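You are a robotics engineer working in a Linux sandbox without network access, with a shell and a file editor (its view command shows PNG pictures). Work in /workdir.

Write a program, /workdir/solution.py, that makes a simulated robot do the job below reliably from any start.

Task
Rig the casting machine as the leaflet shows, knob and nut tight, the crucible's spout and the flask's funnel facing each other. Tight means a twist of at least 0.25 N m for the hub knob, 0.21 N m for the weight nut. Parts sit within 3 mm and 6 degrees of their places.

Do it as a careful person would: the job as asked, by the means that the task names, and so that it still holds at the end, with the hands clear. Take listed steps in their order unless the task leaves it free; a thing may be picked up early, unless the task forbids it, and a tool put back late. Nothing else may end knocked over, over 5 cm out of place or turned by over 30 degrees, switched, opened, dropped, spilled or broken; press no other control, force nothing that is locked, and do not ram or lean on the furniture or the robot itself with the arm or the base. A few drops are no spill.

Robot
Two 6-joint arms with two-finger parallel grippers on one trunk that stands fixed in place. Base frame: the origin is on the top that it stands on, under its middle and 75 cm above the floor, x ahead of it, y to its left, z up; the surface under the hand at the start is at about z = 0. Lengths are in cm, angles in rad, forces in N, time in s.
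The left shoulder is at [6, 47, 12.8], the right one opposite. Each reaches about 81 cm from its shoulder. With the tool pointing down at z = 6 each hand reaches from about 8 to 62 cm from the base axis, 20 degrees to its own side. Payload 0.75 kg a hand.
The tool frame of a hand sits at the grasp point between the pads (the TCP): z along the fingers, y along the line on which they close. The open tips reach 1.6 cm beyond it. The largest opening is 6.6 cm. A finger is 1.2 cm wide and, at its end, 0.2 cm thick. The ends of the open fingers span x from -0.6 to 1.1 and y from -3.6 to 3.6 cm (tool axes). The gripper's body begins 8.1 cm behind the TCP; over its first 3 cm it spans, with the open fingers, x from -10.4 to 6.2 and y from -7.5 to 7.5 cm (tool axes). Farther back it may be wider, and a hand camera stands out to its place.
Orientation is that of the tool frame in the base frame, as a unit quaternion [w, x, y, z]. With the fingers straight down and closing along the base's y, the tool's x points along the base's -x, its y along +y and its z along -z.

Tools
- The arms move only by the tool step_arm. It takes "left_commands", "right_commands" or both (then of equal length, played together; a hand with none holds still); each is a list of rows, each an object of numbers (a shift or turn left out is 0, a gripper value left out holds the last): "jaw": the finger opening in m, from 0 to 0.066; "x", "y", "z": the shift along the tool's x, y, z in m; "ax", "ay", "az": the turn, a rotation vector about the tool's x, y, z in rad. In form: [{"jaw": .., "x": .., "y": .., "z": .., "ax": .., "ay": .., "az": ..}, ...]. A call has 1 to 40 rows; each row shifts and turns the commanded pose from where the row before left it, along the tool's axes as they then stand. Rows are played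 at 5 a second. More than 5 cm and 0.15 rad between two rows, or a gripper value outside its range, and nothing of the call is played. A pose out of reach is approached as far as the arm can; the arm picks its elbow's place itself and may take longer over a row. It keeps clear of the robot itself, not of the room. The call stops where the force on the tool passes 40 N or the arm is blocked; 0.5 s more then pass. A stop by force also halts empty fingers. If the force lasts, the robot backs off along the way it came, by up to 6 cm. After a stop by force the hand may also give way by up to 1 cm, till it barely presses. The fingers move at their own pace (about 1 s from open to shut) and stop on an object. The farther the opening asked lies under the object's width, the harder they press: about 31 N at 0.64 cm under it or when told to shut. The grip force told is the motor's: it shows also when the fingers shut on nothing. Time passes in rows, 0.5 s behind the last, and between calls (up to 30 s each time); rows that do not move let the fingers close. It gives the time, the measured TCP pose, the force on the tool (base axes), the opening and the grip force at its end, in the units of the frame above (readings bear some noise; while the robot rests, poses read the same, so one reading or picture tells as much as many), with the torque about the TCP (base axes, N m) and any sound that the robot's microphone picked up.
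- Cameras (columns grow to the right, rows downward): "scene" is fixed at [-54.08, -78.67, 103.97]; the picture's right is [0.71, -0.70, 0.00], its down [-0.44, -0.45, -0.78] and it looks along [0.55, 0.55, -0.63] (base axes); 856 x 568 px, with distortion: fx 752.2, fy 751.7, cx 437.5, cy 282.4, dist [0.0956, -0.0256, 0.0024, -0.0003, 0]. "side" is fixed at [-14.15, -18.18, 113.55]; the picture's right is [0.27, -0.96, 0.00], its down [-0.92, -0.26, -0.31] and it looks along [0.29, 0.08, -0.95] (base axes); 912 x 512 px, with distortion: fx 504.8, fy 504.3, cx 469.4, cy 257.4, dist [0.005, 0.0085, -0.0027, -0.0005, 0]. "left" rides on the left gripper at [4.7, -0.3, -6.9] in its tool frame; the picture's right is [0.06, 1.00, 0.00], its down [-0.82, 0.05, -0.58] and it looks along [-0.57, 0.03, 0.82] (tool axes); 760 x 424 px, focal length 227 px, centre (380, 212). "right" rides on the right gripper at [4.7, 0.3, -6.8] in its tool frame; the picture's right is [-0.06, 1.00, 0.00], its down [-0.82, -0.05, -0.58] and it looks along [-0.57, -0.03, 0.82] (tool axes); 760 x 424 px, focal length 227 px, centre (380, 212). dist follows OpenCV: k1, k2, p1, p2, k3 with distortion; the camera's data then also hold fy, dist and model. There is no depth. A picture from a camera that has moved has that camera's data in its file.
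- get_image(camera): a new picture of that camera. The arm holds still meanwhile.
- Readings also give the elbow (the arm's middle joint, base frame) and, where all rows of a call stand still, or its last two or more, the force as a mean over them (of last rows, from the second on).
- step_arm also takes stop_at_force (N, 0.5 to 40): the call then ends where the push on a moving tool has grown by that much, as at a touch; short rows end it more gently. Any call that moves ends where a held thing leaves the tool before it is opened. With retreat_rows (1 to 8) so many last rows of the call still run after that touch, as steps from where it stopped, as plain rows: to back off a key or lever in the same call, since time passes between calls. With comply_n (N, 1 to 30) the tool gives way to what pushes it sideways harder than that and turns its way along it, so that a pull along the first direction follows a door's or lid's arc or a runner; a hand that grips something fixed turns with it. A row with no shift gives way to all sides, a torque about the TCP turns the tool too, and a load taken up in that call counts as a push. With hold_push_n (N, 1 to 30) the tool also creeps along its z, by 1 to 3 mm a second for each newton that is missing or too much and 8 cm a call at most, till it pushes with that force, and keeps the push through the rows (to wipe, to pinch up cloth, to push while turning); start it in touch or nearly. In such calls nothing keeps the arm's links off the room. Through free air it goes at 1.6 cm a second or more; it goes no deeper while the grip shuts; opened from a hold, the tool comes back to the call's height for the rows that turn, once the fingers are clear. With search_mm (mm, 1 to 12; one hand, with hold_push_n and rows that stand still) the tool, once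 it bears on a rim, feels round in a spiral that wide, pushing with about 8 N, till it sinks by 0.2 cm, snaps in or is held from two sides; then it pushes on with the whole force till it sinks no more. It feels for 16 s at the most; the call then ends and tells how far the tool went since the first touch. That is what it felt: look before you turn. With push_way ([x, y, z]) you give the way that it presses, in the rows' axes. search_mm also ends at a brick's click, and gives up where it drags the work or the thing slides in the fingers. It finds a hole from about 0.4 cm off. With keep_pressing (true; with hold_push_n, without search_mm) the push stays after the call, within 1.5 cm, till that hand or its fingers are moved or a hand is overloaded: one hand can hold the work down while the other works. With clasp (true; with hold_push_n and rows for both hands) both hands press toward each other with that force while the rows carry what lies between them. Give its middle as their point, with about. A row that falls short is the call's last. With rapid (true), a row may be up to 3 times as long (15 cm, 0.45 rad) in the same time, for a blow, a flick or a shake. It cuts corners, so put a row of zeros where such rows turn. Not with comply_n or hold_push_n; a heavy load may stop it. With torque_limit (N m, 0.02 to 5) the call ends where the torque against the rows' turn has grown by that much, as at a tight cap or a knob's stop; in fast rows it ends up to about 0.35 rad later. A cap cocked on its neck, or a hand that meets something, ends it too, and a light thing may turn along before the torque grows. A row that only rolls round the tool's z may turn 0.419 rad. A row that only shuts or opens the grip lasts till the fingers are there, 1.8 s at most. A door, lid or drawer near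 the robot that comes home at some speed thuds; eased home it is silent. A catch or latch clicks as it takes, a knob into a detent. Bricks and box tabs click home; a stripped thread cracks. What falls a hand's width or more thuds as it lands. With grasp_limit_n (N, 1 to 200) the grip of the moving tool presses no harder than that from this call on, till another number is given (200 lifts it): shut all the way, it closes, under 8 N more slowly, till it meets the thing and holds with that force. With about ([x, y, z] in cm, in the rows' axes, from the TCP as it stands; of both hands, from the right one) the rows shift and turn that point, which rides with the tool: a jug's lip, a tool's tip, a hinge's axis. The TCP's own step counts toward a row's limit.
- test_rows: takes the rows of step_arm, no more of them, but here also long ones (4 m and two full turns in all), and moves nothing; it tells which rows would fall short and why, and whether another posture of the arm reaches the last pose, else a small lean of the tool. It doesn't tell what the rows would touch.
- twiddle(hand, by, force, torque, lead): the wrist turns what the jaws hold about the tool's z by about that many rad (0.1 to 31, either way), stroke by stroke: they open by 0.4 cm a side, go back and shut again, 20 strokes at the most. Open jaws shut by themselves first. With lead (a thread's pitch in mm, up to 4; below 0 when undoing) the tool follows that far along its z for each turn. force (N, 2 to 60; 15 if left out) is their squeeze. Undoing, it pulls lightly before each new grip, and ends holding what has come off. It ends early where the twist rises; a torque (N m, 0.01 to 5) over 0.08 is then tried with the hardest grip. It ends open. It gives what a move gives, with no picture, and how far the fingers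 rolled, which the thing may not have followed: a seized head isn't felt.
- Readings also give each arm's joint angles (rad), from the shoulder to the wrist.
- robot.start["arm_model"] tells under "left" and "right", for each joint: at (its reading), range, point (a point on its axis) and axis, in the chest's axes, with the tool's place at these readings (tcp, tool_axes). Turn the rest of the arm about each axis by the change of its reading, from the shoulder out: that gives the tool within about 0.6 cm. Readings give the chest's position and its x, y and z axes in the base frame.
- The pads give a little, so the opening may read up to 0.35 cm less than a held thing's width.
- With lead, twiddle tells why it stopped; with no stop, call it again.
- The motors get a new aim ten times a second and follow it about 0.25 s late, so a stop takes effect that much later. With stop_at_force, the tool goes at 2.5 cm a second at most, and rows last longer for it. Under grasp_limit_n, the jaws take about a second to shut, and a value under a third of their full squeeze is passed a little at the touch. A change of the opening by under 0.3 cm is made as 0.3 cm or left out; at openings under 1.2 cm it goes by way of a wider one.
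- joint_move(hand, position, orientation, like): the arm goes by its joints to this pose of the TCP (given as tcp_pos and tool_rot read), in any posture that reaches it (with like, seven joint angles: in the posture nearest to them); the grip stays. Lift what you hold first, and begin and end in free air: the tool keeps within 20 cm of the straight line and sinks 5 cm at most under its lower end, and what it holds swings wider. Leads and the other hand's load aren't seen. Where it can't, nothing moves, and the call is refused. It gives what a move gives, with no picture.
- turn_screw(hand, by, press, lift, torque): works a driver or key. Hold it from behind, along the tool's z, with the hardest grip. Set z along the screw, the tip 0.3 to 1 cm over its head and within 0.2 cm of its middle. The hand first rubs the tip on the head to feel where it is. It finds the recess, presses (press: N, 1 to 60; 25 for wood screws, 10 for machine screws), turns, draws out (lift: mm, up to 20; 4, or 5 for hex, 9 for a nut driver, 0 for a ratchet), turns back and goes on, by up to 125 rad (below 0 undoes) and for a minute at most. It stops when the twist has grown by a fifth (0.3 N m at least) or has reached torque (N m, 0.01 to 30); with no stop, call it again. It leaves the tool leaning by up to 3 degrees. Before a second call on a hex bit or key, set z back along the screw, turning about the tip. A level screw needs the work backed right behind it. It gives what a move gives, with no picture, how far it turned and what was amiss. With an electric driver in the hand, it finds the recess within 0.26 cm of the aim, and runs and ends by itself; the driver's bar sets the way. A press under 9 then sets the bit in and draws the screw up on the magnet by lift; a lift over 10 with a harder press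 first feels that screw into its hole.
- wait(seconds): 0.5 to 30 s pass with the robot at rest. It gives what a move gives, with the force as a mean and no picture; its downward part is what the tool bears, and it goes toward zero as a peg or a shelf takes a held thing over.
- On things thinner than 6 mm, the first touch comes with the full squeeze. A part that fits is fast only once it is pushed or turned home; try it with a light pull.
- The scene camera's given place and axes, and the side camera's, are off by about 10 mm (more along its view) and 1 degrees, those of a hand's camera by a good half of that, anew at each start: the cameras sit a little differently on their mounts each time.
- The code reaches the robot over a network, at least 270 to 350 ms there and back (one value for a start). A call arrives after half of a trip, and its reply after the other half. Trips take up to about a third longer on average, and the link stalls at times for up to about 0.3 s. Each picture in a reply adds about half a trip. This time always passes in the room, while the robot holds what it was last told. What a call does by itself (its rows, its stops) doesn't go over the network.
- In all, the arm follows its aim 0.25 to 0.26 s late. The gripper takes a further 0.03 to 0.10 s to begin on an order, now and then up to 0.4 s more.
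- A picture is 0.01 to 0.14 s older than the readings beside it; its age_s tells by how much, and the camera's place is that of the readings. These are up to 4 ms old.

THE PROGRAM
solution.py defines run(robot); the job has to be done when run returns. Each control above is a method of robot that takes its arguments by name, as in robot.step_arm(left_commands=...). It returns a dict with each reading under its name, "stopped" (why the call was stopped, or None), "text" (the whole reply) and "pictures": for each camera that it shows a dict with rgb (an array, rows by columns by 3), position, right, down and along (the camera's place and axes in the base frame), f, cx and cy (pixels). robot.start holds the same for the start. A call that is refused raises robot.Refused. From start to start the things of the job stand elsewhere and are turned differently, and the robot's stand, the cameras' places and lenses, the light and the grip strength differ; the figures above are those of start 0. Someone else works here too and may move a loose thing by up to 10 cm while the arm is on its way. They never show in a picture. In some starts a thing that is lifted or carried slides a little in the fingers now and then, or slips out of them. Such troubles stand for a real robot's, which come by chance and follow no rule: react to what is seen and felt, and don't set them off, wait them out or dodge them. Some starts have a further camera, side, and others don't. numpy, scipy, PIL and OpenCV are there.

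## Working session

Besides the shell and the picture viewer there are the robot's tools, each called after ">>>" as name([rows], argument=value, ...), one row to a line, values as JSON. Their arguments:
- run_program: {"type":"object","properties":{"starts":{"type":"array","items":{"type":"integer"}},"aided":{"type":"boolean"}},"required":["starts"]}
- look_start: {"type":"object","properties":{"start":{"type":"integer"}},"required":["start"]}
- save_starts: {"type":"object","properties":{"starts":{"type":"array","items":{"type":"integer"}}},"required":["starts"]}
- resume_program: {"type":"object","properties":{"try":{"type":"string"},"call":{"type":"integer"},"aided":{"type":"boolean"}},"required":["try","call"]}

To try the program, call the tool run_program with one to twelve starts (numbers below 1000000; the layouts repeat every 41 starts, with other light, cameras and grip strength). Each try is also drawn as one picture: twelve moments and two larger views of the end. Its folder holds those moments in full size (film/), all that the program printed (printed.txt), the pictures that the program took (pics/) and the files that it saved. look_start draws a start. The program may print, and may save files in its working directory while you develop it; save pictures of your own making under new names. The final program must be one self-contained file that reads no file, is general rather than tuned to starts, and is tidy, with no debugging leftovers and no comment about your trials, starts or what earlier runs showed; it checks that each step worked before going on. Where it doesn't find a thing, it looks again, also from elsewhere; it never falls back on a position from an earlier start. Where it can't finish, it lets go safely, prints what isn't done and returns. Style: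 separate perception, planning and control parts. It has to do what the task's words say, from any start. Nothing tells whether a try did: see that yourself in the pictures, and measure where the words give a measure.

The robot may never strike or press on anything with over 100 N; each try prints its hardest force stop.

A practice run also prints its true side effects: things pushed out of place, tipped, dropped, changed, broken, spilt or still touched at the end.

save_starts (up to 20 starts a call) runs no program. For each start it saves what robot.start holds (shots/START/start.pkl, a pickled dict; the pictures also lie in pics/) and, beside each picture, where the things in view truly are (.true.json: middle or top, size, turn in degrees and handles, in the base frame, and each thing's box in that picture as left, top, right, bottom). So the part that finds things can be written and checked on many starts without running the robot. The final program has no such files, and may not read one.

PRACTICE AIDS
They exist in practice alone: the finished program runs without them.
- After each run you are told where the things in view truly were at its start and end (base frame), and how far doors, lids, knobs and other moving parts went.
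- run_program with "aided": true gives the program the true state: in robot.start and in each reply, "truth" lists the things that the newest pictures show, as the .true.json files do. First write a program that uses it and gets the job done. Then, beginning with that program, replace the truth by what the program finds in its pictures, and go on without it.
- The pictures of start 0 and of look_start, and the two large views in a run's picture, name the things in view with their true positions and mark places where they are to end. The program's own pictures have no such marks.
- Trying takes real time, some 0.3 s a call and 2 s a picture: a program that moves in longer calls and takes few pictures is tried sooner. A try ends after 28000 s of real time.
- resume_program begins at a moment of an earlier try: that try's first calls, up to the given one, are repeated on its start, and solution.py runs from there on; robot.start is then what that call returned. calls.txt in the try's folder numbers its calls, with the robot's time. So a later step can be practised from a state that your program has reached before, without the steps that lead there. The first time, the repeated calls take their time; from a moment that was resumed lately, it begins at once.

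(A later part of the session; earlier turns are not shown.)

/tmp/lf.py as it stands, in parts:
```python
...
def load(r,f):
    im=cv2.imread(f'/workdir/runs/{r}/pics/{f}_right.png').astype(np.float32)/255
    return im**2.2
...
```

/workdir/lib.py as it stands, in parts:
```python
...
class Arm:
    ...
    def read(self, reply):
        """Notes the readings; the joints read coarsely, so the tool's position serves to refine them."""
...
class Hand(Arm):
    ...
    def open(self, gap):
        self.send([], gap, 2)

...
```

View /tmp/m.png

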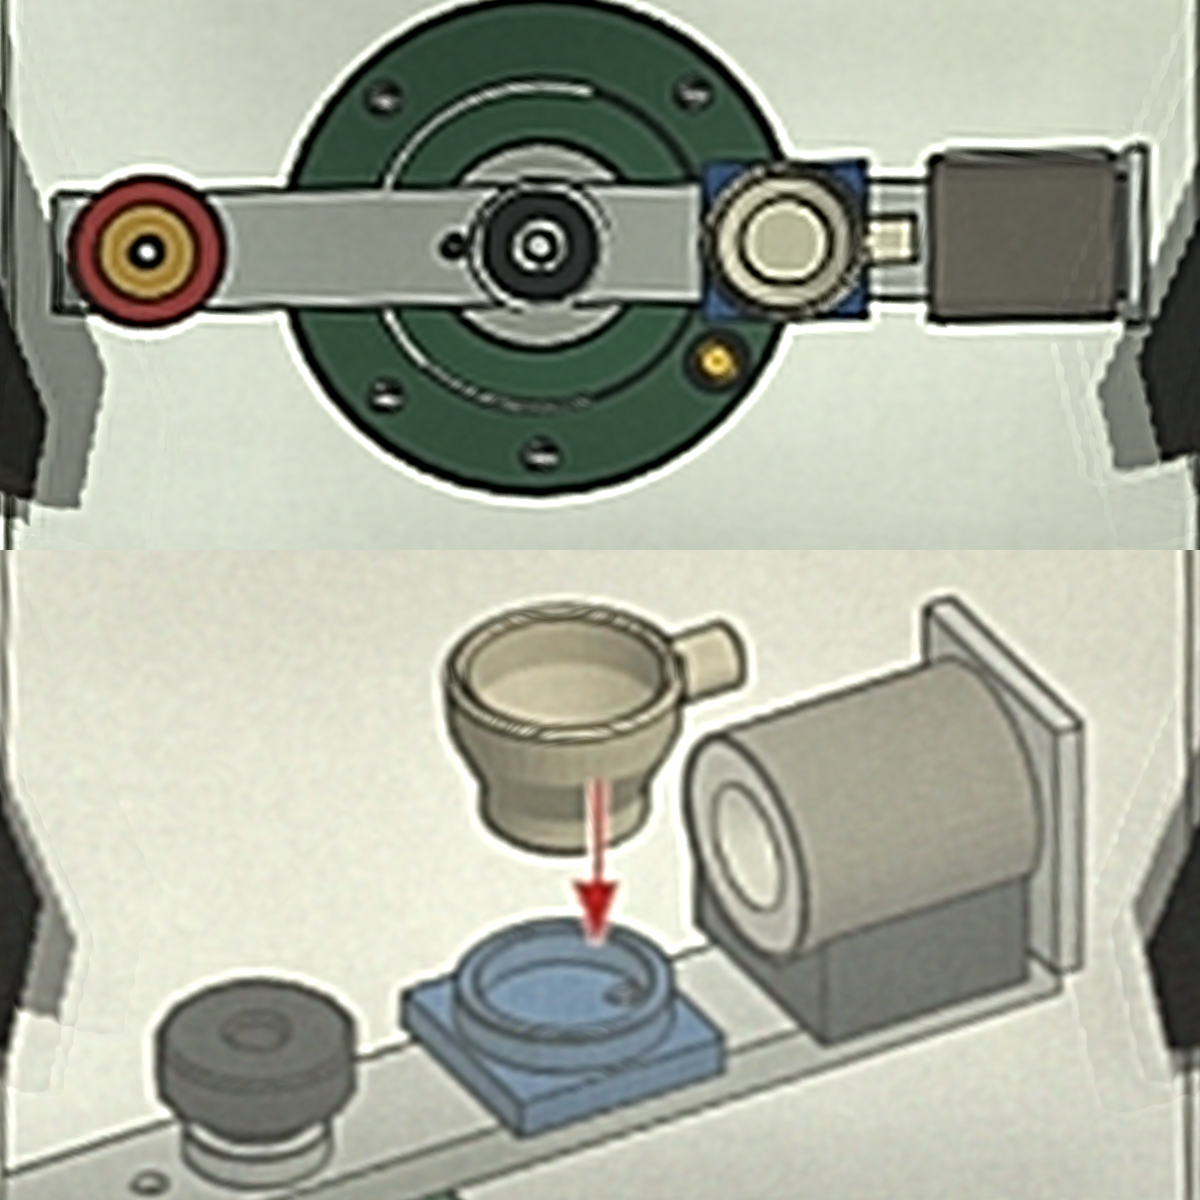

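```bash
cd /workdir; cmp solution.py final_v1.py && grep -n "^# [A-Z]" solution.py; grep -n '"""\|  # ' solution.py | grep -i "start\|trial\|run \|earlier\|debug\|todo\|hack\|sim" ; sed -n '/^class View/,/^class Scene/p' solution.py | head -420
```

```text
20:# Geometry
358:# What the things look like
360:# Each body's origin is the middle of its underside. The machine's x axis runs from the
572:# Perception: pictures, and bodies fitted to their edges
1407:# Planning
1927:# Control
2374:# The job
299:        """Joint angles for a tool pose, starting from the nearby posture q."""
1884:    """Lists of poses to pass on the way from start to goal, with the height that they keep; the shortest first.
2055:        """Comes to goal slowly by way of start, so that each joint arrives from the same side every time."""
class View:
    """A hand camera's picture, and the pose that the camera is believed to have had."""

    DIRECTIONS = 8

    def __init__(self, picture, camera):
        self.rgb = np.ascontiguousarray(picture["rgb"])
        self.f, self.centre = picture["f"], np.array([picture["cx"], picture["cy"]]) - 0.5
        self.size = np.array(self.rgb.shape[1::-1])
        self.tone = cv2.GaussianBlur((self.rgb.astype(np.float32) ** 2).astype(np.uint16), (0, 0), 0.6)
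        self.camera = camera
        self.blockers = []

    def project(self, local):
        return self.centre + self.f * local[..., :2] / np.maximum(local[..., 2:], 1e-3)

    def pixel(self, points):
        return self.project(apply(inverse(self.camera), points))

    def inside(self, pixels, margin=2):
        return np.all((pixels >= margin) & (pixels <= self.size - 1 - margin), axis=-1)

    def rays(self, pixels):
        pixels = np.asarray(pixels, float)
        local = np.concatenate([(pixels - self.centre) / self.f, np.ones(pixels.shape[:-1] + (1,))], axis=-1)
        return local @ self.camera[:3, :3].T

    def on_level(self, pixels, z):
        rays = self.rays(pixels)
        return self.camera[:3, 3] + rays * (z - self.camera[2, 3]) / np.minimum(rays[..., 2:], -1e-3)

    def depth(self, point):
        return (point - self.camera[:3, 3]) @ self.camera[:3, 2]

    def light(self, pixels):
        """The linear light, from 0 to 1, at an array of pixels."""
        pixels = pixels.astype(np.float32)
        tone = cv2.remap(self.tone, pixels[..., 0], pixels[..., 1], cv2.INTER_LINEAR, borderMode=cv2.BORDER_REPLICATE)
        return tone * np.float32(255 ** -2)

    def ridges(self):
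        """For each of some directions, how clearly an edge runs across it at each pixel (0 to 255)."""
        tone = self.tone * np.float32(255 ** -2)
        mean = np.full(3, 1 / 3, np.float32)
        across, down = (cv2.Sobel(tone, -1, dx, 1 - dx, scale=1 / 8) / (tone @ mean + 0.01)[..., None] for dx in (1, 0))
        layers = []
        for angle in np.arange(self.DIRECTIONS) * np.pi / self.DIRECTIONS:
            c, s = np.float32(np.cos(angle)), np.float32(np.sin(angle))
            power, stray = ((change * change) @ (9 * mean) - 8 * (change @ mean) ** 2
                            for change in (c * across + s * down, c * down - s * across))
            clear = power / (power + 2 * stray + 0.2 ** 2)
            layers.append(cv2.dilate((255 * clear).astype(np.uint8), np.ones((2, 2))))
        return np.array(layers)

    def silhouette(self, bodies, grow=0):
        """Which pixels the bodies (shape, pose) cover."""
        mask = np.zeros(self.size[::-1], np.uint8)
        for shape, where in bodies:
            for corners in shape.hulls:
                seen = apply(inverse(self.camera) @ where, corners)
                if (seen[:, 2] > 0.3).sum() > 2:
                    pixels = np.clip(self.project(seen[seen[:, 2] > 0.3]), -9000, 9000)
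                    cv2.fillConvexPoly(mask, cv2.convexHull(np.round(pixels).astype(np.int32)), 1)
        return cv2.dilate(mask, np.ones((2 * grow + 1,) * 2)) > 0

    def look_up(self, image, points):
        """An image's values where the points show, and zero for those outside the picture."""
        seen = apply(inverse(self.camera), points)
        pixels = np.round(self.project(seen))
        shown = self.inside(pixels, 0) & (seen[..., 2] > 1)
        column, row = np.moveaxis(np.where(shown[..., None], pixels, 0).astype(int), -1, 0)
        return image[row, column] * shown

    def riders(self):
        """The bodies that ride with the camera and block its view."""
        return [(shape, self.camera @ local) for shape, local in self.blockers]

    def hidden(self, points, others=(), least=0.04):
        """Which points lie behind one of the other (shape, pose), or behind what rides with the camera."""
        hidden, eye = np.zeros(len(points), bool), self.camera[:3, 3]
        ways = unit(points - eye)
        for shape, where in self.riders() + list(others):
            to, radius = where[:3, :3] @ shape.ball[0] + where[:3, 3] - eye, shape.ball[1]
            near = np.flatnonzero(~hidden & (to @ to - np.maximum(ways @ to, 0) ** 2 < radius ** 2))
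            if near.size:
                back = inverse(where)
                hidden[near] = shape.hides(apply(back, eye), apply(back, points[near]), least)
        return hidden

    def outline(self, shape, where, others=(), pitch=2.0):
        """The visible edge points of a body and their directions, in its own frame, about pitch pixels apart."""
        local = inverse(self.camera) @ where
        points, tangents = shape.edges(inverse(local)[:3, 3])
        seen = apply(local, points)
        pixels = self.project(seen)
        stride = np.linalg.norm(self.project(seen + shape.spacing * tangents @ local[:3, :3].T) - pixels, axis=1)
        count = np.floor(np.cumsum(np.minimum(stride / pitch, 1)))
        keep = (np.diff(count, prepend=-1) > 0) & (seen[:, 2] > 1) & self.inside(pixels)
        points, tangents = points[keep], tangents[keep]
        keep = ~self.hidden(apply(where, points), [(shape, where)] + list(others))
        return points[keep], tangents[keep]

    def normals(self, where, points, tangents):
        """The pixels of a body's edge points, and the edges' normals there."""
        pixels = self.pixel(apply(where, points))
        along = unit(self.pixel(apply(where, points + 0.01 * tangents)) - pixels)
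        return pixels, np.c_[-along[:, 1], along[:, 0]]

    def crossings(self, pixels, normals, reach, count=3):
        """The strongest edges along each normal: their offsets in pixels and their strengths."""
        offsets = np.arange(-reach - 1.5, reach + 1.6, 0.5)
        line = pixels[:, None] + offsets[None, :, None] * normals[:, None]
        side = np.c_[normals[:, 1], -normals[:, 0]][:, None]
        tone = sum(self.light(line + s * side) for s in (-1, 0, 1)) / 3
        change = tone[:, 2:] - tone[:, :-2]
        grey = change.mean(axis=2)
        slope = np.sqrt(grey ** 2 + 3 * ((change - grey[..., None]) ** 2).sum(axis=2))
        before, at, after = slope[:, :-2], slope[:, 1:-1], slope[:, 2:]
        strength = np.where((at >= before) & (at > after), at, 0) / (2 * tone[:, 2:-2].mean(axis=2) + 0.02)
        place = offsets[2:-2] + 0.25 * (before - after) / np.minimum(before - 2 * at + after, -1e-6)
        best = np.argsort(-strength, axis=1)[:, :count]
        return np.take_along_axis(place, best, 1), np.take_along_axis(strength, best, 1)


class Match:
    """A body's outline in one picture, and the edges that lie within reach pixels of it."""

    FEWEST = 12

    def __init__(self, view, shape, where, others, reach):
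        self.view = view
        self.points, tangents = view.outline(shape, where, others)
        self.count = len(self.points)
        if self:
            self.pixels, self.normals = view.normals(where, self.points, tangents)
            self.offsets, strengths = view.crossings(self.pixels, self.normals, reach)
            self.merits = (strengths ** 2 / (strengths ** 2 + 0.06 ** 2)
                           * np.sqrt(strengths / (strengths.max(axis=1, keepdims=True) + 1e-6)))

    def __bool__(self):
        return self.count >= self.FEWEST

    def gaps(self, where, width):
        """How far each outline point lies from its likeliest edge, and how much that edge counts."""
        moved = np.sum((self.view.pixel(apply(where, self.points)) - self.pixels) * self.normals, axis=1)
        gaps = self.offsets - moved[:, None]
        merits = self.merits / (1 + (gaps / width) ** 2) ** 2
        pick = np.arange(self.count), np.argmax(merits, axis=1)
        return gaps[pick], merits[pick]

    def support(self, where):
        """The share of the outline that lies on an edge."""
        return float(self.gaps(where, 1.2)[1].mean())

    def equations(self, where, width):
        """The normal equations for nudging the body onto the edges."""
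        gaps, weights = self.gaps(where, width)
        view, levers = self.view, self.points @ where[:3, :3].T
        seen = apply(inverse(view.camera), levers + where[:3, 3])
        slopes = view.f / seen[:, 2:] * np.c_[self.normals, -np.sum(self.normals * seen[:, :2], axis=1) / seen[:, 2]]
        slopes = slopes @ view.camera[:3, :3].T
        jacobian = np.c_[slopes, np.cross(levers, slopes)]
        weighted = jacobian.T * (weights / width ** 2)
        return weighted @ jacobian, weighted @ gaps


class Fit:
    """A body's pose as found in pictures.

    support is the share of its visible outline that lies on an edge, count the number of outline
    points, spread the covariance of a nudge to the pose, and cover the share that has the right colour.
    """

    def __init__(self, where, support=0.0, count=0, spread=np.eye(6)):
        self.pose, self.support, self.count, self.spread = where, support, count, spread
        self.cover = 0.0


def evidence(fit):
    """How many more of a fit's outline points lie on an edge than would by chance."""
    return (fit.support - 0.35) * fit.count


def narrowing(reach):
    return np.geomspace(reach * 0.8, max(0.3 * reach, 0.7), 4)


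def fit_edges(views, shape, guess, sigma, others=(), reaches=(6, 3, 2), prior=None, about=None):
    """Refines a body's pose until its outline lies on the pictures' edges.

    sigma holds the standard errors of the prior pose (the guess, if none is given): three shifts
    of the point about (its origin, if none is given) and three turns.
    """
    where, prior = guess, guess if prior is None else prior
    lever = carried(np.zeros(3) if about is None else about - prior[:3, 3])
    pull = lever.T @ np.diag(1 / np.asarray(sigma, float) ** 2) @ lever
    for reach in reaches:
        matches = list(filter(None, (Match(view, shape, where, others, reach) for view in views)))
        if not matches:
            return Fit(guess)
        for width in narrowing(reach):
            information, push = map(sum, zip(*(match.equations(where, width) for match in matches)))
            where = nudged(where, np.linalg.solve(information + pull, push + pull @ difference(prior, where)))
    counts = [match.count for match in matches]
    return Fit(where, np.average([match.support(where) for match in matches], weights=counts), sum(counts),
               np.linalg.inv(information + pull))


def slide(views, shape, guess, shifts, others=(), least=0):
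    """Tries a body at many shifts; gives the pose whose outline meets the most edges, and that share.

    An outline of under least points counts as that long.
    """
    total, count = np.zeros(len(shifts)), 0
    for view in views:
        points, tangents = view.outline(shape, guess, others, pitch=4.0)
        thin = slice(None, None, len(points) // 120 + 1)
        pixels, normals = view.normals(guess, points[thin], tangents[thin])
        seen = apply(inverse(view.camera) @ guess, points[thin]).astype(np.float32)
        moves = (shifts @ view.camera[:3, :3]).astype(np.float32)
        scale = np.float32(view.f) / np.maximum(seen[:, 2:] + moves[:, 2], 1)
        column, row = (np.clip((seen[:, i, None] + moves[:, i]) * scale + np.float32(view.centre[i] + 1), 0,
                               view.size[i] - 1).astype(np.int32) for i in (0, 1))
        layer = np.round(np.arctan2(normals[:, 1], normals[:, 0]) * view.DIRECTIONS / np.pi).astype(np.int32)
        index = ((layer % view.DIRECTIONS)[:, None] * int(view.size[1]) + row) * int(view.size[0]) + column
        total += view.ridges.ravel().take(index).sum(axis=0)
        count += len(pixels)
    best = np.argmax(total)
    return shifted(guess, shifts[best]), total[best] / 255 / max(count, least, Match.FEWEST)


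def lattice(reach, pitch, axes=np.eye(3)):
    """Shifts of up to reach along each of three axes."""
    steps = [np.arange(-(r // p), r // p + 0.5) * p for r, p in np.broadcast(reach, np.ones(3) * pitch)]
    return np.stack(np.meshgrid(*steps), axis=-1).reshape(-1, 3) @ axes.T


class Eye:
    """Where an arm's fingers and camera truly are at given joint readings; learnt from the pictures."""

    SIGMA = np.r_[[0.02] * 3, [0.05] * 3, [0.6] * 3, [0.006] * 2, 0.1, 0.1, 0.25, [0.005] * 3]

    def __init__(self, model, mount):
        self.model, self.kin, self.mount = model, model, mount
        self.errors = np.zeros(self.SIGMA.size)
        self.table_tint = None

    def find_mount(self, pictures, gap):
        """Finds the camera's place on the hand from the outline of the fingers."""
        blend = np.sqrt(np.mean([picture["rgb"].astype(np.float32) ** 2 for picture in pictures], axis=0))
        view, fingers = View(dict(pictures[0], rgb=blend), self.mount), finger_edges(gap)
        shifts = lattice((2.2, 2.2, 0), 0.05, self.mount[:3, :3])
        guesses = [slide([view], fingers, pose(depth * self.mount[:3, 2]), shifts)[0] for depth in np.linspace(-3.6, 3.6, 25)]
        fit = max((fit_edges([view], fingers, guess, [0.8] * 3 + [0.01] * 3, reaches=(8, 6, 3, 2), prior=np.eye(4))
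                   for guess in guesses), key=lambda found: found.support)
        self.mount = inverse(fit.pose) @ self.mount

    def find_table_tint(self, shots):
        """Notes how the table top looks to this camera: it is what most of the pictures show."""
        tints = np.vstack([shot.tint()[shot.table_pixels()][::20] for shot in shots])
        tint = np.median(tints, axis=0)
        for reach in (0.2, 0.1, 0.06):
            tint = np.median(tints[np.linalg.norm(tints[:, 1:] - tint[1:], axis=1) < reach], axis=0)
        self.table_tint = tint

    def camera(self, q):
        return self.kin.forward(q)[0] @ self.mount

    def jacobian(self, q):
        camera = self.camera(q)
        return np.column_stack([difference(self.model.corrected(self.errors + step).forward(q)[0] @ self.mount, camera)
                                for step in 1e-4 * np.eye(self.errors.size)]) / 1e-4

    def prior(self):
        return self.SIGMA, -self.errors

    def nudge(self, change):
        self.errors = self.errors + change
        self.kin = self.model.corrected(self.errors)


class Shot(View):
    """A view whose camera may stand a little off from where the arm's readings put it."""

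    def __init__(self, picture, eye, q, gap):
        super().__init__(picture, eye.camera(q))
        self.eye, self.q, self.sigma = eye, q, np.array([0.07] * 3 + [0.003] * 3)
        self.blockers = [(finger_solids(gap), inverse(eye.mount))]

    @property
    def tool(self):
        return self.camera @ inverse(self.eye.mount)

    def from_tool(self):
        """This shot with the tool's frame for the outer one."""
        view = copy.copy(self)
        view.camera = self.eye.mount
        return view

    def tint(self):
        """Each pixel's brightness, and its red and its blue against its green, as logarithms."""
        red, green, blue = np.moveaxis(np.log(cv2.GaussianBlur(self.rgb, (0, 0), 0.8) + np.float32(4)), 2, 0)
        return np.dstack([(red + green + blue) / 3, red - green, blue - green])

    def unblocked(self):
        return ~self.silhouette(self.riders(), 3)

    def table_pixels(self):
        spots = self.on_level(np.dstack(np.meshgrid(*map(np.arange, self.size))), 0)
        return self.unblocked() & (abs(spots[..., 0] - 30) < 25) & (abs(spots[..., 1]) < 45)

    def colours(self):
        """Each pixel's colours as flags, judged against the table top; none where the hand is in the way."""
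        light, red, blue = np.moveaxis(self.tint() - self.eye.table_tint.astype(np.float32), 2, 0)
        hue, glare = 1.75 * red + blue, self.rgb[..., 0] > 240
        grey = (red > -0.36) & (red < -0.09) & (blue > 0.06) & (blue < 0.38)
        tests = {SEEN: True, BARE: (abs(hue) < 0.09) & (blue > -0.13) & (blue < 0.065),
                 WOOD: (hue < -0.09) & (blue > -0.4) & np.where(glare, blue < 0.08, (red > -0.2) & (blue < -0.02)),
                 RED: red > 0.3, GREEN: (red < -0.36) & (blue < 0.25), BLUE: (red < -0.25) & (blue > 0.4),
                 YELLOW: np.where(glare & (red < -0.12), blue < 0.05, (blue < -0.4) & (red < 0.3)),
                 GREY: (red > -0.36) & (blue - red > 0.11) & (abs(blue + red) < 0.15),
                 PALE: grey & (light > -0.25), DARK: grey & (light < 0.1)}
        return (sum(np.uint16(flag) * test for flag, test in tests.items()) * self.unblocked()).astype(np.uint16)

    def prior(self):
        return self.sigma, difference(self.eye.camera(self.q), self.camera)

    def nudge(self, change):
        self.camera = nudged(self.camera, change)


def adjust(shots, things, eyes, reaches, rest=()):
    """Nudges cameras, things and the eyes' errors together until all outlines lie on the pictures' edges."""
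    blocks = list(shots) + list(things) + list(eyes)
    ends = np.cumsum([block.prior()[0].size for block in blocks])
    slot = {block: np.arange(end - block.prior()[0].size, end) for block, end in zip(blocks, ends)}
    for reach in reaches:
        bodies = {thing: (thing.shape, thing.pose) for thing in list(things) + list(rest)}
        matches = [(thing, Match(shot, *bodies[thing], [bodies[b] for b in bodies if b is not thing], reach))
                   for shot in shots for thing in things if thing.may_show_in(shot)]
        slopes = {shot: shot.eye.jacobian(shot.q) for shot in shots if shot.eye in slot}
        for width in narrowing(reach):
            information, push = np.zeros((ends[-1], ends[-1])), np.zeros(ends[-1])

            def add(index, jacobian, weight, drive):
                information[np.ix_(index, index)] += jacobian.T @ weight @ jacobian
                push[index] += jacobian.T @ drive

            for block in blocks:
                sigma, strain = block.prior()
                index, jacobian = slot[block], np.eye(sigma.size)
                if block in slopes:
                    index, jacobian = np.r_[index, slot[block.eye]], np.c_[jacobian, -slopes[block]]
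                add(index, jacobian, np.diag(sigma ** -2.0), strain / sigma ** 2)
            for thing, match in matches:
                if match:
                    jacobian = np.c_[np.eye(6), -carried(thing.pose[:3, 3] - match.view.camera[:3, 3])]
                    add(np.r_[slot[thing], slot[match.view]], jacobian, *match.equations(thing.pose, width))
            change = np.linalg.solve(information, push)
            for block in blocks:
                block.nudge(change[slot[block]])
    return [(thing, match) for thing, match in matches if match]


class Thing:
    """One body in the room: its pose, and what is expected of that pose."""

    def __init__(self, kind, where):
        self.kind, self.shape, self.pose = kind, kind.shape, where
        lean = 0.3 if tilt(where) > 0.005 else 0.005
        self.ends_known = kind is not FLASK
        self.expected, self.sigma = where, np.array([3, 3, 3, lean, lean, 0.3])

    @property
    def body(self):
        return self.shape, self.pose

    @property
    def core(self):
        return apply(self.pose, self.kind.core)

    @property
    def middle(self):
        return apply(self.pose, self.shape.ball[0])

    def may_show_in(self, view):
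        depth, radius = view.depth(self.middle), self.shape.ball[1]
        return (depth > -radius / 2 and np.linalg.norm(self.middle - view.camera[:3, 3]) < 45 + radius
                and view.inside(view.pixel(self.middle), -view.f * radius / max(depth, 1)))

    def expect(self, *sigma):
        self.expected, self.sigma = self.pose, np.array(sigma, float)

    def prior(self):
        return self.sigma, difference(self.expected, self.pose)

    def nudge(self, change):
        self.pose = nudged(self.pose, change)


SLIGHT, TOPPLED = [0.35], [0.7, 1.1, 1.57]
LOOSE, FLAT = np.array([1, 1, 1, 0.3, 0.3, 0.3]), np.array([1, 1, 1, 1e-3, 1e-3, 0.3])


class Plan:
    """A grid over the table top, onto which pictures are laid."""

    PITCH = 0.5
    LOW, HIGH = np.array([-10.0, -76.0]), np.array([74.0, 82.0])
    SPOTS = np.dstack(np.meshgrid(*map(np.arange, LOW, HIGH, (PITCH, PITCH)), indexing="ij"))
    FARTHEST = 55.0

    def __init__(self, shots, known):
        """What the known things cover in the shots is left out."""
        self.shots = shots
        self.colours = [shot.colours * ~shot.silhouette([thing.body for thing in known], 2) for shot in shots]

    @classmethod
```

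>>> run_program(starts=[180,181,182,183,184,185,186,187], aided=false)

```text
start 180: the program ran to its end; ended at 2099 s after 915 calls; force stops 0; side effects: none; picture: runs/054_start180/film.png
truly, at the start (base frame, cm): casting arm middle [47.2, 9.6, 4.0], turned 99.0 degrees; thick washer middle [15.7, -3.6, 0.4], turned 99.0 degrees; counterweight middle [36.9, 42.6, 0.7], turned 177.0 degrees; counterweight middle [31.6, 18.5, 0.7], turned 169.0 degrees; counterweight middle [23.9, 18.3, 1.5], turned 128.0 degrees; stop rod middle [45.5, 37.0, 6.0], turned -90.0 degrees; flask cradle middle [32.1, -5.2, 1.4], turned 169.0 degrees; plaster flask middle [44.6, -12.7, 2.5], turned 26.0 degrees; crucible carriage middle [19.7, -35.0, 0.9], turned -123.0 degrees; crucible middle [15.9, -23.0, 1.9], turned -153.0 degrees; hub knob middle [30.0, 50.0, 1.1], turned -36.0 degrees; weight nut middle [58.9, 32.4, 0.8], turned 5.0 degrees; flask chock middle [34.5, -18.0, 1.2], turned -90.0 degrees; arm rest middle [23.0, 6.5, 0.6], turned -90.0 degrees; weight board middle [35.5, 33.5, 1.5], turned -90.0 degrees; casting machine leaflet middle [61.9, 6.5, 13.3], turned -90.0 degrees
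truly, at the end (base frame, cm): casting arm middle [37.5, 4.7, 9.9], turned -90.0 degrees; thick washer middle [37.5, 6.5, 7.8], turned -53.0 degrees; counterweight middle [37.5, 18.0, 9.5], turned 172.0 degrees; counterweight middle [37.6, 18.0, 10.9], turned 166.0 degrees; counterweight middle [37.6, 18.0, 8.1], turned 146.0 degrees; stop rod middle [33.9, 1.2, 5.8], turned -121.0 degrees; flask cradle middle [37.4, -7.7, 8.7], turned 90.0 degrees; plaster flask middle [37.4, -7.8, 11.0], turned -90.0 degrees; crucible carriage middle [37.5, -0.7, 8.3], turned 90.0 degrees; crucible middle [37.5, -1.3, 10.1], turned -90.0 degrees; hub knob middle [37.5, 6.5, 9.3], turned -131.0 degrees; weight nut middle [37.6, 18.0, 12.4], turned -107.0 degrees; stepped stick middle [37.0, -46.5, 8.0], turned -90.0 degrees; end knob middle [29.5, -46.5, 2.0], turned -90.0 degrees; stick board middle [33.5, -46.5, 1.0], turned -90.0 degrees; weight board middle [35.5, 33.5, 1.5], turned -90.0 degrees
The machine is rigged.

start 181: the program ran to its end; ended at 2295 s after 925 calls; force stops 0; side effects: none; picture: runs/054_start181/film.png
truly, at the start (base frame, cm): casting arm middle [23.6, 8.6, 4.7], turned -98.0 degrees; thick washer middle [42.7, 52.8, 0.4], turned -128.0 degrees; counterweight middle [7.4, 19.6, 0.7], turned -141.0 degrees; counterweight middle [25.6, 29.3, 0.7], turned -92.0 degrees; counterweight middle [37.1, 23.1, 0.7], turned 107.0 degrees; stop rod middle [40.5, 42.0, 6.0], turned -90.0 degrees; flask cradle middle [22.1, -22.7, 1.4], turned 140.0 degrees; plaster flask middle [11.5, -19.2, 2.5], turned 63.0 degrees; crucible carriage middle [38.3, -5.3, 0.9], turned -155.0 degrees; crucible middle [32.9, -24.2, 1.9],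 turned -61.0 degrees; hub knob middle [4.9, 28.0, 1.1], turned 17.0 degrees; weight nut middle [52.9, 39.5, 0.8], turned -144.0 degrees; flask chock middle [29.5, -13.0, 1.2], turned -90.0 degrees; arm rest middle [18.0, 11.5, 0.6], turned -90.0 degrees; casting machine leaflet middle [54.7, 9.8, 13.3], turned -91.0 degrees; stepped stick middle [32.0, -41.5, 8.0], turned -90.0 degrees
truly, at the end (base frame, cm): casting arm middle [32.5, 9.7, 9.9], turned -91.0 degrees; thick washer middle [32.5, 11.5, 7.8], turned -68.0 degrees; counterweight middle [32.6, 23.1, 10.9], turned -143.0 degrees; counterweight middle [32.6, 23.0, 8.1], turned 67.0 degrees; counterweight middle [32.6, 23.1, 9.5], turned 42.0 degrees; stop rod middle [28.9, 6.3, 5.8], turned 118.0 degrees; flask cradle middle [32.3, -2.7, 8.8], turned 88.0 degrees; plaster flask middle [32.3, -2.7, 11.0], turned -92.0 degrees; crucible carriage middle [32.4, 4.4, 8.3], turned -91.0 degrees; crucible middle [32.4, 3.7, 10.1], turned -90.0 degrees; hub knob middle [32.5, 11.5, 9.3], turned -42.0 degrees; weight nut middle [32.6, 23.0, 12.4], turned 88.0 degrees; stepped stick middle [32.0, -41.5, 8.0], turned -90.0 degrees; end knob middle [24.5, -41.5, 2.0], turned -90.0 degrees; stick board middle [28.5, -41.5, 1.0], turned -90.0 degrees; weight board middle [30.4, 38.5, 1.5], turned -90.0 degrees
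Trouble: the left arm was held up (stopped in row 4 (left hand): the held thing left the tool; the commanded pose is now the measured one)
Trouble: the left arm was held up (stopped in row 27 (left hand): the held thing left the tool; the commanded pose is now the measured one)
The machine is rigged.

start 182: the program ran to its end; ended at 2147 s after 910 calls; force stops 0; side effects: none; picture: runs/054_start182/film.png
truly, at the start (base frame, cm): casting arm middle [21.2, 6.9, 4.9], turned -92.0 degrees; thick washer middle [38.4, 19.9, 0.4], turned 98.0 degrees; counterweight middle [54.0, 43.9, 0.7], turned -1.0 degrees; counterweight middle [10.4, 7.3, 0.7], turned 11.0 degrees; counterweight middle [30.8, 22.5, 0.7], turned 98.0 degrees; stop rod middle [44.6, 37.0, 6.0], turned -92.0 degrees; flask cradle middle [31.5, -9.5, 1.4], turned -82.0 degrees; plaster flask middle [45.0, -12.2, 2.5], turned -94.0 degrees; crucible carriage middle [22.8, -28.2, 0.9], turned 149.0 degrees; crucible middle [43.8, -31.9, 1.9], turned -26.0 degrees; hub knob middle [39.5, 39.3, 2.1], turned -107.0 degrees; weight nut middle [14.6, 33.8, 0.8], turned 19.0 degrees; arm rest middle [21.2, 6.9, 0.6], turned -92.0 degrees; flask chock middle [34.5, -18.0, 1.2], turned -90.0 degrees; casting machine leaflet middle [61.9, 6.5, 13.3], turned -90.0 degrees; weight board middle [34.5, 33.8, 1.5], turned -92.0 degrees
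truly, at the end (base frame, cm): casting arm middle [37.5, 4.7, 9.9], turned -90.0 degrees; thick washer middle [37.5, 6.5, 7.8], turned -157.0 degrees; counterweight middle [37.6, 18.1, 8.1], turned -69.0 degrees; counterweight middle [37.6, 18.0, 10.9], turned -9.0 degrees; counterweight middle [37.6, 18.0, 9.5], turned 75.0 degrees; stop rod middle [33.9, 1.3, 5.8], turned -1.0 degrees; flask cradle middle [37.5, -7.6, 8.7], turned 90.0 degrees; plaster flask middle [37.5, -7.6, 11.0], turned -90.0 degrees; crucible carriage middle [37.5, -0.6, 8.3], turned 90.0 degrees; crucible middle [37.5, -1.3, 10.1], turned -90.0 degrees; hub knob middle [37.5, 6.5, 9.3], turned 141.0 degrees; weight nut middle [37.6, 18.0, 12.4], turned 60.0 degrees; stepped stick middle [37.0, -46.5, 8.0], turned -90.0 degrees; end knob middle [29.5, -46.5, 2.0], turned -90.0 degrees; stick board middle [33.5, -46.5, 1.0], turned -90.0 degrees; weight board middle [34.5, 33.8, 1.5], turned -92.0 degrees
The machine is rigged.

start 183: the program ran to its end; ended at 2298 s after 989 calls; force stops 0; side effects: none; picture: runs/054_start183/film.png
truly, at the start (base frame, cm): casting arm middle [16.4, 11.3, 4.7], turned -73.0 degrees; thick washer middle [19.5, 48.4, 0.4], turned 156.0 degrees; counterweight middle [38.2, 52.0, 1.7], turned -168.0 degrees; counterweight middle [30.4, 30.0, 0.7], turned -86.0 degrees; counterweight middle [46.9, 45.5, 1.7], turned -102.0 degrees; stop rod middle [45.7, 52.1, 6.0], turned -80.0 degrees; flask cradle middle [44.2, -4.3, 1.4], turned -174.0 degrees; plaster flask middle [34.5, -17.4, 2.5], turned -24.0 degrees; crucible carriage middle [18.2, -18.5, 0.9], turned 160.0 degrees; crucible middle [21.5, -27.1, 1.9], turned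 144.0 degrees; hub knob middle [39.1, 26.5, 1.1], turned 155.0 degrees; weight nut middle [47.1, 31.2, 0.8], turned 120.0 degrees; flask chock middle [34.5, -8.0, 1.2], turned -90.0 degrees; arm rest middle [16.0, 24.2, 0.6], turned -91.0 degrees; casting machine leaflet middle [61.5, 15.1, 13.3], turned -92.0 degrees; stepped stick middle [37.0, -36.5, 8.0], turned -90.0 degrees
truly, at the end (base frame, cm): casting arm middle [37.4, 14.7, 9.9], turned -91.0 degrees; thick washer middle [37.6, 16.5, 7.8], turned 82.0 degrees; counterweight middle [37.7, 28.0, 9.5], turned 146.0 degrees; counterweight middle [37.7, 28.0, 8.1], turned 155.0 degrees; counterweight middle [37.8, 28.0, 10.9], turned -113.0 degrees; stop rod middle [33.9, 11.3, 5.8], turned -111.0 degrees; flask cradle middle [37.1, 2.3, 8.8], turned 89.0 degrees; plaster flask middle [37.1, 2.5, 11.0], turned -91.0 degrees; crucible carriage middle [37.3, 9.3, 8.3], turned -92.0 degrees; crucible middle [37.3, 8.6, 10.1], turned -94.0 degrees; hub knob middle [37.5, 16.5, 9.3], turned 66.0 degrees; weight nut middle [37.8, 28.0, 12.4], turned 88.0 degrees; stepped stick middle [37.0, -36.5, 8.0], turned -90.0 degrees; end knob middle [29.5, -36.5, 2.0], turned -90.0 degrees; weight board middle [36.4, 46.8, 1.5], turned -80.0 degrees; stick board middle [33.5, -36.5, 1.0], turned -90.0 degrees
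Trouble: the left arm was held up (stopped in row 14 (left hand): the held thing left the tool; the commanded pose is now the measured one)
The machine is rigged.

start 184: the program ran to its end; ended at 2149 s after 894 calls; force stops 0; side effects: none; picture: runs/054_start184/film.png
truly, at the start (base frame, cm): casting arm middle [15.0, -4.3, 4.7], turned -80.0 degrees; thick washer middle [53.2, 26.6, 0.4], turned -49.0 degrees; counterweight middle [31.3, 22.6, 1.7], turned 95.0 degrees; counterweight middle [37.6, 38.6, 0.7], turned -70.0 degrees; counterweight middle [40.8, 12.4, 0.7], turned 158.0 degrees; stop rod middle [40.5, 32.0, 6.0], turned -90.0 degrees; flask cradle middle [35.1, -36.2, 1.4], turned -126.0 degrees; plaster flask middle [38.2, -21.5, 2.5], turned 131.0 degrees; crucible carriage middle [32.8, -12.0, 0.9], turned -27.0 degrees; crucible middle [8.4, -27.5, 1.9], turned -124.0 degrees; hub knob middle [30.1, 14.4, 1.1], turned -33.0 degrees; weight nut middle [41.8, 5.2, 0.8], turned -173.0 degrees; casting machine leaflet middle [56.5, 0.5, 13.3], turned -89.0 degrees; flask chock middle [29.5, -23.0, 1.2], turned -90.0 degrees; stepped stick middle [32.0, -51.5, 8.0], turned -90.0 degrees; weight board middle [30.5, 28.5, 1.5], turned -90.0 degrees
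truly, at the end (base frame, cm): casting arm middle [32.5, -0.3, 9.9], turned -90.0 degrees; thick washer middle [32.5, 1.5, 7.8], turned 33.0 degrees; counterweight middle [32.5, 13.1, 9.5], turned 54.0 degrees; counterweight middle [32.5, 13.0, 10.9], turned 86.0 degrees; counterweight middle [32.5, 13.0, 8.1], turned -11.0 degrees; stop rod middle [28.9, -3.7, 5.8], turned -68.0 degrees; flask cradle middle [32.4, -12.7, 8.8], turned -90.0 degrees; plaster flask middle [32.4, -12.5, 11.0], turned -90.0 degrees; crucible carriage middle [32.4, -5.7, 8.3], turned 89.0 degrees; crucible middle [32.4, -6.4, 10.1], turned -90.0 degrees; hub knob middle [32.5, 1.5, 9.3], turned 27.0 degrees; weight nut middle [32.5, 13.0, 12.4], turned -1.0 degrees; stepped stick middle [32.0, -51.5, 8.0], turned -90.0 degrees; end knob middle [24.5, -51.5, 2.0], turned -90.0 degrees; stick board middle [28.5, -51.5, 1.0], turned -90.0 degrees; weight board middle [30.4, 28.5, 1.5], turned -90.0 degrees
Trouble: the machine does not show
The machine is rigged.

start 185: the program ran to its end; ended at 2196 s after 944 calls; force stops 0; side effects: none; picture: runs/054_start185/film.png
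truly, at the start (base frame, cm): casting arm middle [13.1, 1.8, 3.7], turned 76.0 degrees; thick washer middle [25.7, 21.7, 0.4], turned 108.0 degrees; counterweight middle [41.7, 23.3, 0.7], turned 147.0 degrees; counterweight middle [35.9, 41.2, 1.7], turned -29.0 degrees; counterweight middle [44.6, -2.0, 0.7], turned 160.0 degrees; stop rod middle [43.9, 38.6, 6.0], turned -103.0 degrees; flask cradle middle [39.8, -33.8, 1.4], turned 12.0 degrees; plaster flask middle [29.2, -32.1, 2.5], turned 115.0 degrees; crucible carriage middle [26.1, -18.4, 0.9], turned 136.0 degrees; crucible middle [35.6, -8.8, 1.9], turned 47.0 degrees; hub knob middle [54.8, 35.7, 1.1], turned 171.0 degrees; weight nut middle [32.4, 13.1, 1.2], turned -102.0 degrees; flask chock middle [34.5, -18.0, 1.2], turned -90.0 degrees; arm rest middle [23.0, 6.5, 0.6], turned -90.0 degrees; weight board middle [33.3, 37.5, 1.5], turned -103.0 degrees; casting machine leaflet middle [61.9, 6.5, 13.3], turned -90.0 degrees
truly, at the end (base frame, cm): casting arm middle [37.5, 4.7, 9.9], turned -91.0 degrees; thick washer middle [37.5, 6.5, 7.8], turned -37.0 degrees; counterweight middle [37.7, 18.0, 10.9], turned -55.0 degrees; counterweight middle [37.8, 18.0, 8.1], turned -148.0 degrees; counterweight middle [37.8, 18.0, 9.5], turned 71.0 degrees; stop rod middle [33.9, 1.2, 5.8], turned -130.0 degrees; flask cradle middle [37.2, -7.7, 8.7], turned 89.0 degrees; plaster flask middle [37.2, -7.6, 11.0], turned -91.0 degrees; crucible carriage middle [37.4, -0.6, 8.3], turned -91.0 degrees; crucible middle [37.4, -1.3, 10.1], turned -91.0 degrees; hub knob middle [37.5, 6.5, 9.3], turned -180.0 degrees; weight nut middle [37.7, 18.0, 12.4], turned -42.0 degrees; stepped stick middle [37.0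, -46.5, 8.0], turned -90.0 degrees; end knob middle [29.5, -46.5, 2.0], turned -90.0 degrees; stick board middle [33.5, -46.5, 1.0], turned -90.0 degrees; weight board middle [33.3, 37.5, 1.5], turned -104.0 degrees
Trouble: the left arm was held up (out of reach)
Trouble: the left arm was held up (out of reach)
The machine is rigged.

start 186: the program ran to its end; ended at 2047 s after 846 calls; force stops 0; side effects: none; picture: runs/054_start186/film.png
truly, at the start (base frame, cm): casting arm middle [24.3, 2.8, 4.9], turned 76.0 degrees; thick washer middle [-1.4, 22.4, 0.4], turned -120.0 degrees; counterweight middle [25.5, 37.9, 1.7], turned -5.0 degrees; counterweight middle [21.3, 23.3, 1.7], turned 5.0 degrees; counterweight middle [42.5, 0.8, 0.7], turned -60.0 degrees; stop rod middle [39.1, 39.5, 6.0], turned -72.0 degrees; flask cradle middle [38.3, -11.5, 1.4], turned -45.0 degrees; plaster flask middle [44.9, 10.1, 2.5], turned -103.0 degrees; crucible carriage middle [12.8, -27.9, 0.9], turned -26.0 degrees; crucible middle [36.1, -35.2, 1.9], turned -99.0 degrees; hub knob middle [41.7, 33.5, 2.1], turned 62.0 degrees; weight nut middle [24.7, 46.8, 0.8], turned 5.0 degrees; flask chock middle [29.5, -18.0, 1.2], turned -90.0 degrees; arm rest middle [21.5, 7.3, 0.6], turned -79.0 degrees; casting machine leaflet middle [56.9, 6.5, 13.3], turned -90.0 degrees; stepped stick middle [32.0, -46.5, 8.0], turned -90.0 degrees
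truly, at the end (base frame, cm): casting arm middle [32.6, 4.7, 9.9], turned -89.0 degrees; thick washer middle [32.5, 6.5, 7.8], turned 12.0 degrees; counterweight middle [32.4, 18.0, 9.5], turned -113.0 degrees; counterweight middle [32.4, 18.0, 8.1], turned -123.0 degrees; counterweight middle [32.4, 17.9, 10.9], turned -30.0 degrees; stop rod middle [28.9, 1.3, 5.8], turned -100.0 degrees; flask cradle middle [32.8, -7.7, 8.7], turned 91.0 degrees; plaster flask middle [32.8, -7.7, 11.0], turned -89.0 degrees; crucible carriage middle [32.6, -0.7, 8.3], turned 91.0 degrees; crucible middle [32.6, -1.3, 10.1], turned -89.0 degrees; hub knob middle [32.5, 6.5, 9.3], turned -125.0 degrees; weight nut middle [32.4, 18.0, 12.4], turned -28.0 degrees; stepped stick middle [32.0, -46.5, 8.0], turned -90.0 degrees; end knob middle [24.5, -46.5, 2.0], turned -90.0 degrees; stick board middle [28.5, -46.5, 1.0], turned -90.0 degrees; weight board middle [30.6, 33.0, 1.5], turned -72.0 degrees
The machine is rigged.

start 187: the program ran to its end; ended at 2124 s after 904 calls; force stops 0; side effects: none; picture: runs/054_start187/film.png
truly, at the start (base frame, cm): casting arm middle [29.0, -3.5, 4.7], turned 75.0 degrees; thick washer middle [22.9, 31.8, 0.4], turned -99.0 degrees; counterweight middle [46.0, 0.7, 1.1], turned 72.0 degrees; counterweight middle [10.3, 11.7, 0.7], turned 32.0 degrees; counterweight middle [45.2, 37.1, 0.7], turned -83.0 degrees; stop rod middle [45.5, 27.0, 6.0], turned -90.0 degrees; flask cradle middle [20.6, -33.6, 1.4], turned -39.0 degrees; plaster flask middle [16.9, -25.4, 2.5], turned 94.0 degrees; crucible carriage middle [45.5, -22.2, 0.9], turned 98.0 degrees; crucible middle [36.9, -46.4, 1.9], turned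 -70.0 degrees; hub knob middle [58.9, 27.2, 1.1], turned 87.0 degrees; weight nut middle [14.5, 23.1, 0.8], turned -156.0 degrees; flask chock middle [34.5, -28.0, 1.2], turned -90.0 degrees; stepped stick middle [37.0, -56.5, 8.0], turned -90.0 degrees; end knob middle [29.5, -56.5, 2.0], turned -90.0 degrees; thumb nut middle [21.7, 69.5, 2.0], turned -90.0 degrees
truly, at the end (base frame, cm): casting arm middle [37.5, -5.3, 9.9], turned -90.0 degrees; thick washer middle [37.5, -3.5, 7.8], turned 112.0 degrees; counterweight middle [37.5, 8.0, 10.9], turned 67.0 degrees; counterweight middle [37.5, 8.0, 9.5], turned 113.0 degrees; counterweight middle [37.5, 8.0, 8.1], turned 7.0 degrees; stop rod middle [33.9, -8.7, 5.8], turned -28.0 degrees; flask cradle middle [37.6, -17.6, 8.7], turned -90.0 degrees; plaster flask middle [37.6, -17.7, 11.0], turned -90.0 degrees; crucible carriage middle [37.5, -10.6, 8.3], turned 90.0 degrees; crucible middle [37.5, -11.3, 10.1], turned -90.0 degrees; hub knob middle [37.5, -3.5, 9.3], turned -59.0 degrees; weight nut middle [37.5, 8.0, 12.4], turned -78.0 degrees; stepped stick middle [37.0, -56.5, 8.0], turned -90.0 degrees; end knob middle [29.5, -56.5, 2.0], turned -90.0 degrees; stick board middle [33.5, -56.5, 1.0], turned -90.0 degrees; flask chock middle [34.5, -28.0, 1.2], turned -90.0 degrees
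The machine is rigged.
```

```bash
cd /workdir; cat > /tmp/yaw.py <<'E'
import glob,re,pickle,sys,numpy as np,json,os
def records(folder):
    with open(folder+'/record.pkl','rb') as f:
        while True:
            try: yield pickle.load(f)
            except EOFError: return
for d in sorted(glob.glob('runs/03[6-9]_*')+glob.glob('runs/04[0-57]_*')+glob.glob('runs/050_*')):
    log=open(d+'/log.txt').read().split('\n')
    num=lambda l:int(re.match(r'\[(\d+)',l).group(1))
    ev=[(num(l),l) for l in log if re.match(r'\[\d+\] (=====|centre|twist|entered|lowered|placed|regrip|hover)',l)]
    c0=[n for n,l in ev if 'centre' in l]
    if not c0: continue
    seq=[];last=None;off=None
    for n,r in enumerate(records(d)):
        if n<c0[0]-1 or r[0]!='get_image': continue
        t=r[2].get('truth') or []
        bar=[x for x in t if x['name']=='casting arm']; cr=[x for x in t if 'cradle' in x['name']]; w=[x for x in t if 'washer' in x['name']]
        if bar and bar[0]['yaw']!=last:
            last=bar[0]['yaw']; step=[l for m,l in ev if m<n and '=====' in l][-1].split('=====')[1].split(':')[0].strip()
            e=[l for m,l in ev if m<n][-1].split()[1:3]
            seq.append('%s/%s:%d'%(step.split()[-1],e[0][:4]+(e[1] if e[0]=='twist' else ''),last+90))
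        if cr and cr[0]['centre'][2]>8: off=round((cr[0]['centre'][0]+0.0)%5-2.5,1)
    if abs(off or 0)>=0.2: print(d[5:],off,[l.split()[2] for n,l in ev if 'centre' in l and n<c0[0]+40],' '.join(seq),flush=True)
    else: print('ok',off)
E
timeout 570 python3 /tmp/yaw.py > /tmp/yaw.txt; grep '^ok' /tmp/yaw.txt | sort | uniq -c; grep -v '^ok' /tmp/yaw.txt | cut -c1-260
```

```text
     32 ok -0.1
     34 ok 0.0
     11 ok 0.1
      2 ok None
036_start37 -0.2 ['-0.03'] arm/ente:0
036_start48 -0.3 ['-0.18', '-0.09'] arm/====:-1
037_start88 -0.2 ['-0.02'] arm/lowe:0 arm/cent:-1
038_start96 -0.2 ['0.01'] arm/lowe:-1
039_start101 -0.2 ['-0.01'] arm/ente:0 knob/twisgap:-1
039_start102 0.4 ['-0.13', '0.02'] arm/lowe:0 arm/cent:1
039_start103 0.5 ['-0.01'] arm/lowe:0 washer/====:1 washer/====:2
039_start107 0.2 ['0.09', '-0.05'] arm/lowe:1
040_start109 0.3 ['0.23', '-0.01'] arm/lowe:2 arm/cent:1
043_start133 -0.2 ['-0.01'] arm/ente:0 knob/twisgap:-1
044_start140 -0.2 ['-0.08'] arm/lowe:-1
045_start145 0.5 ['0.05'] arm/lowe:0 knob/====:-1 knob/====:2
045_start148 0.3 ['0.15', '0.03'] arm/lowe:1
045_start150 0.4 ['0.14', '0.06'] arm/lowe:1 arm/cent:2
050_start166 -0.2 ['0.10', '-0.03'] arm/ente:0 knob/twis0.12:-1 nut/twis0.12:0 nut/twis0.41:-1
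050_start168 0.3 ['0.04'] arm/lowe:1
```

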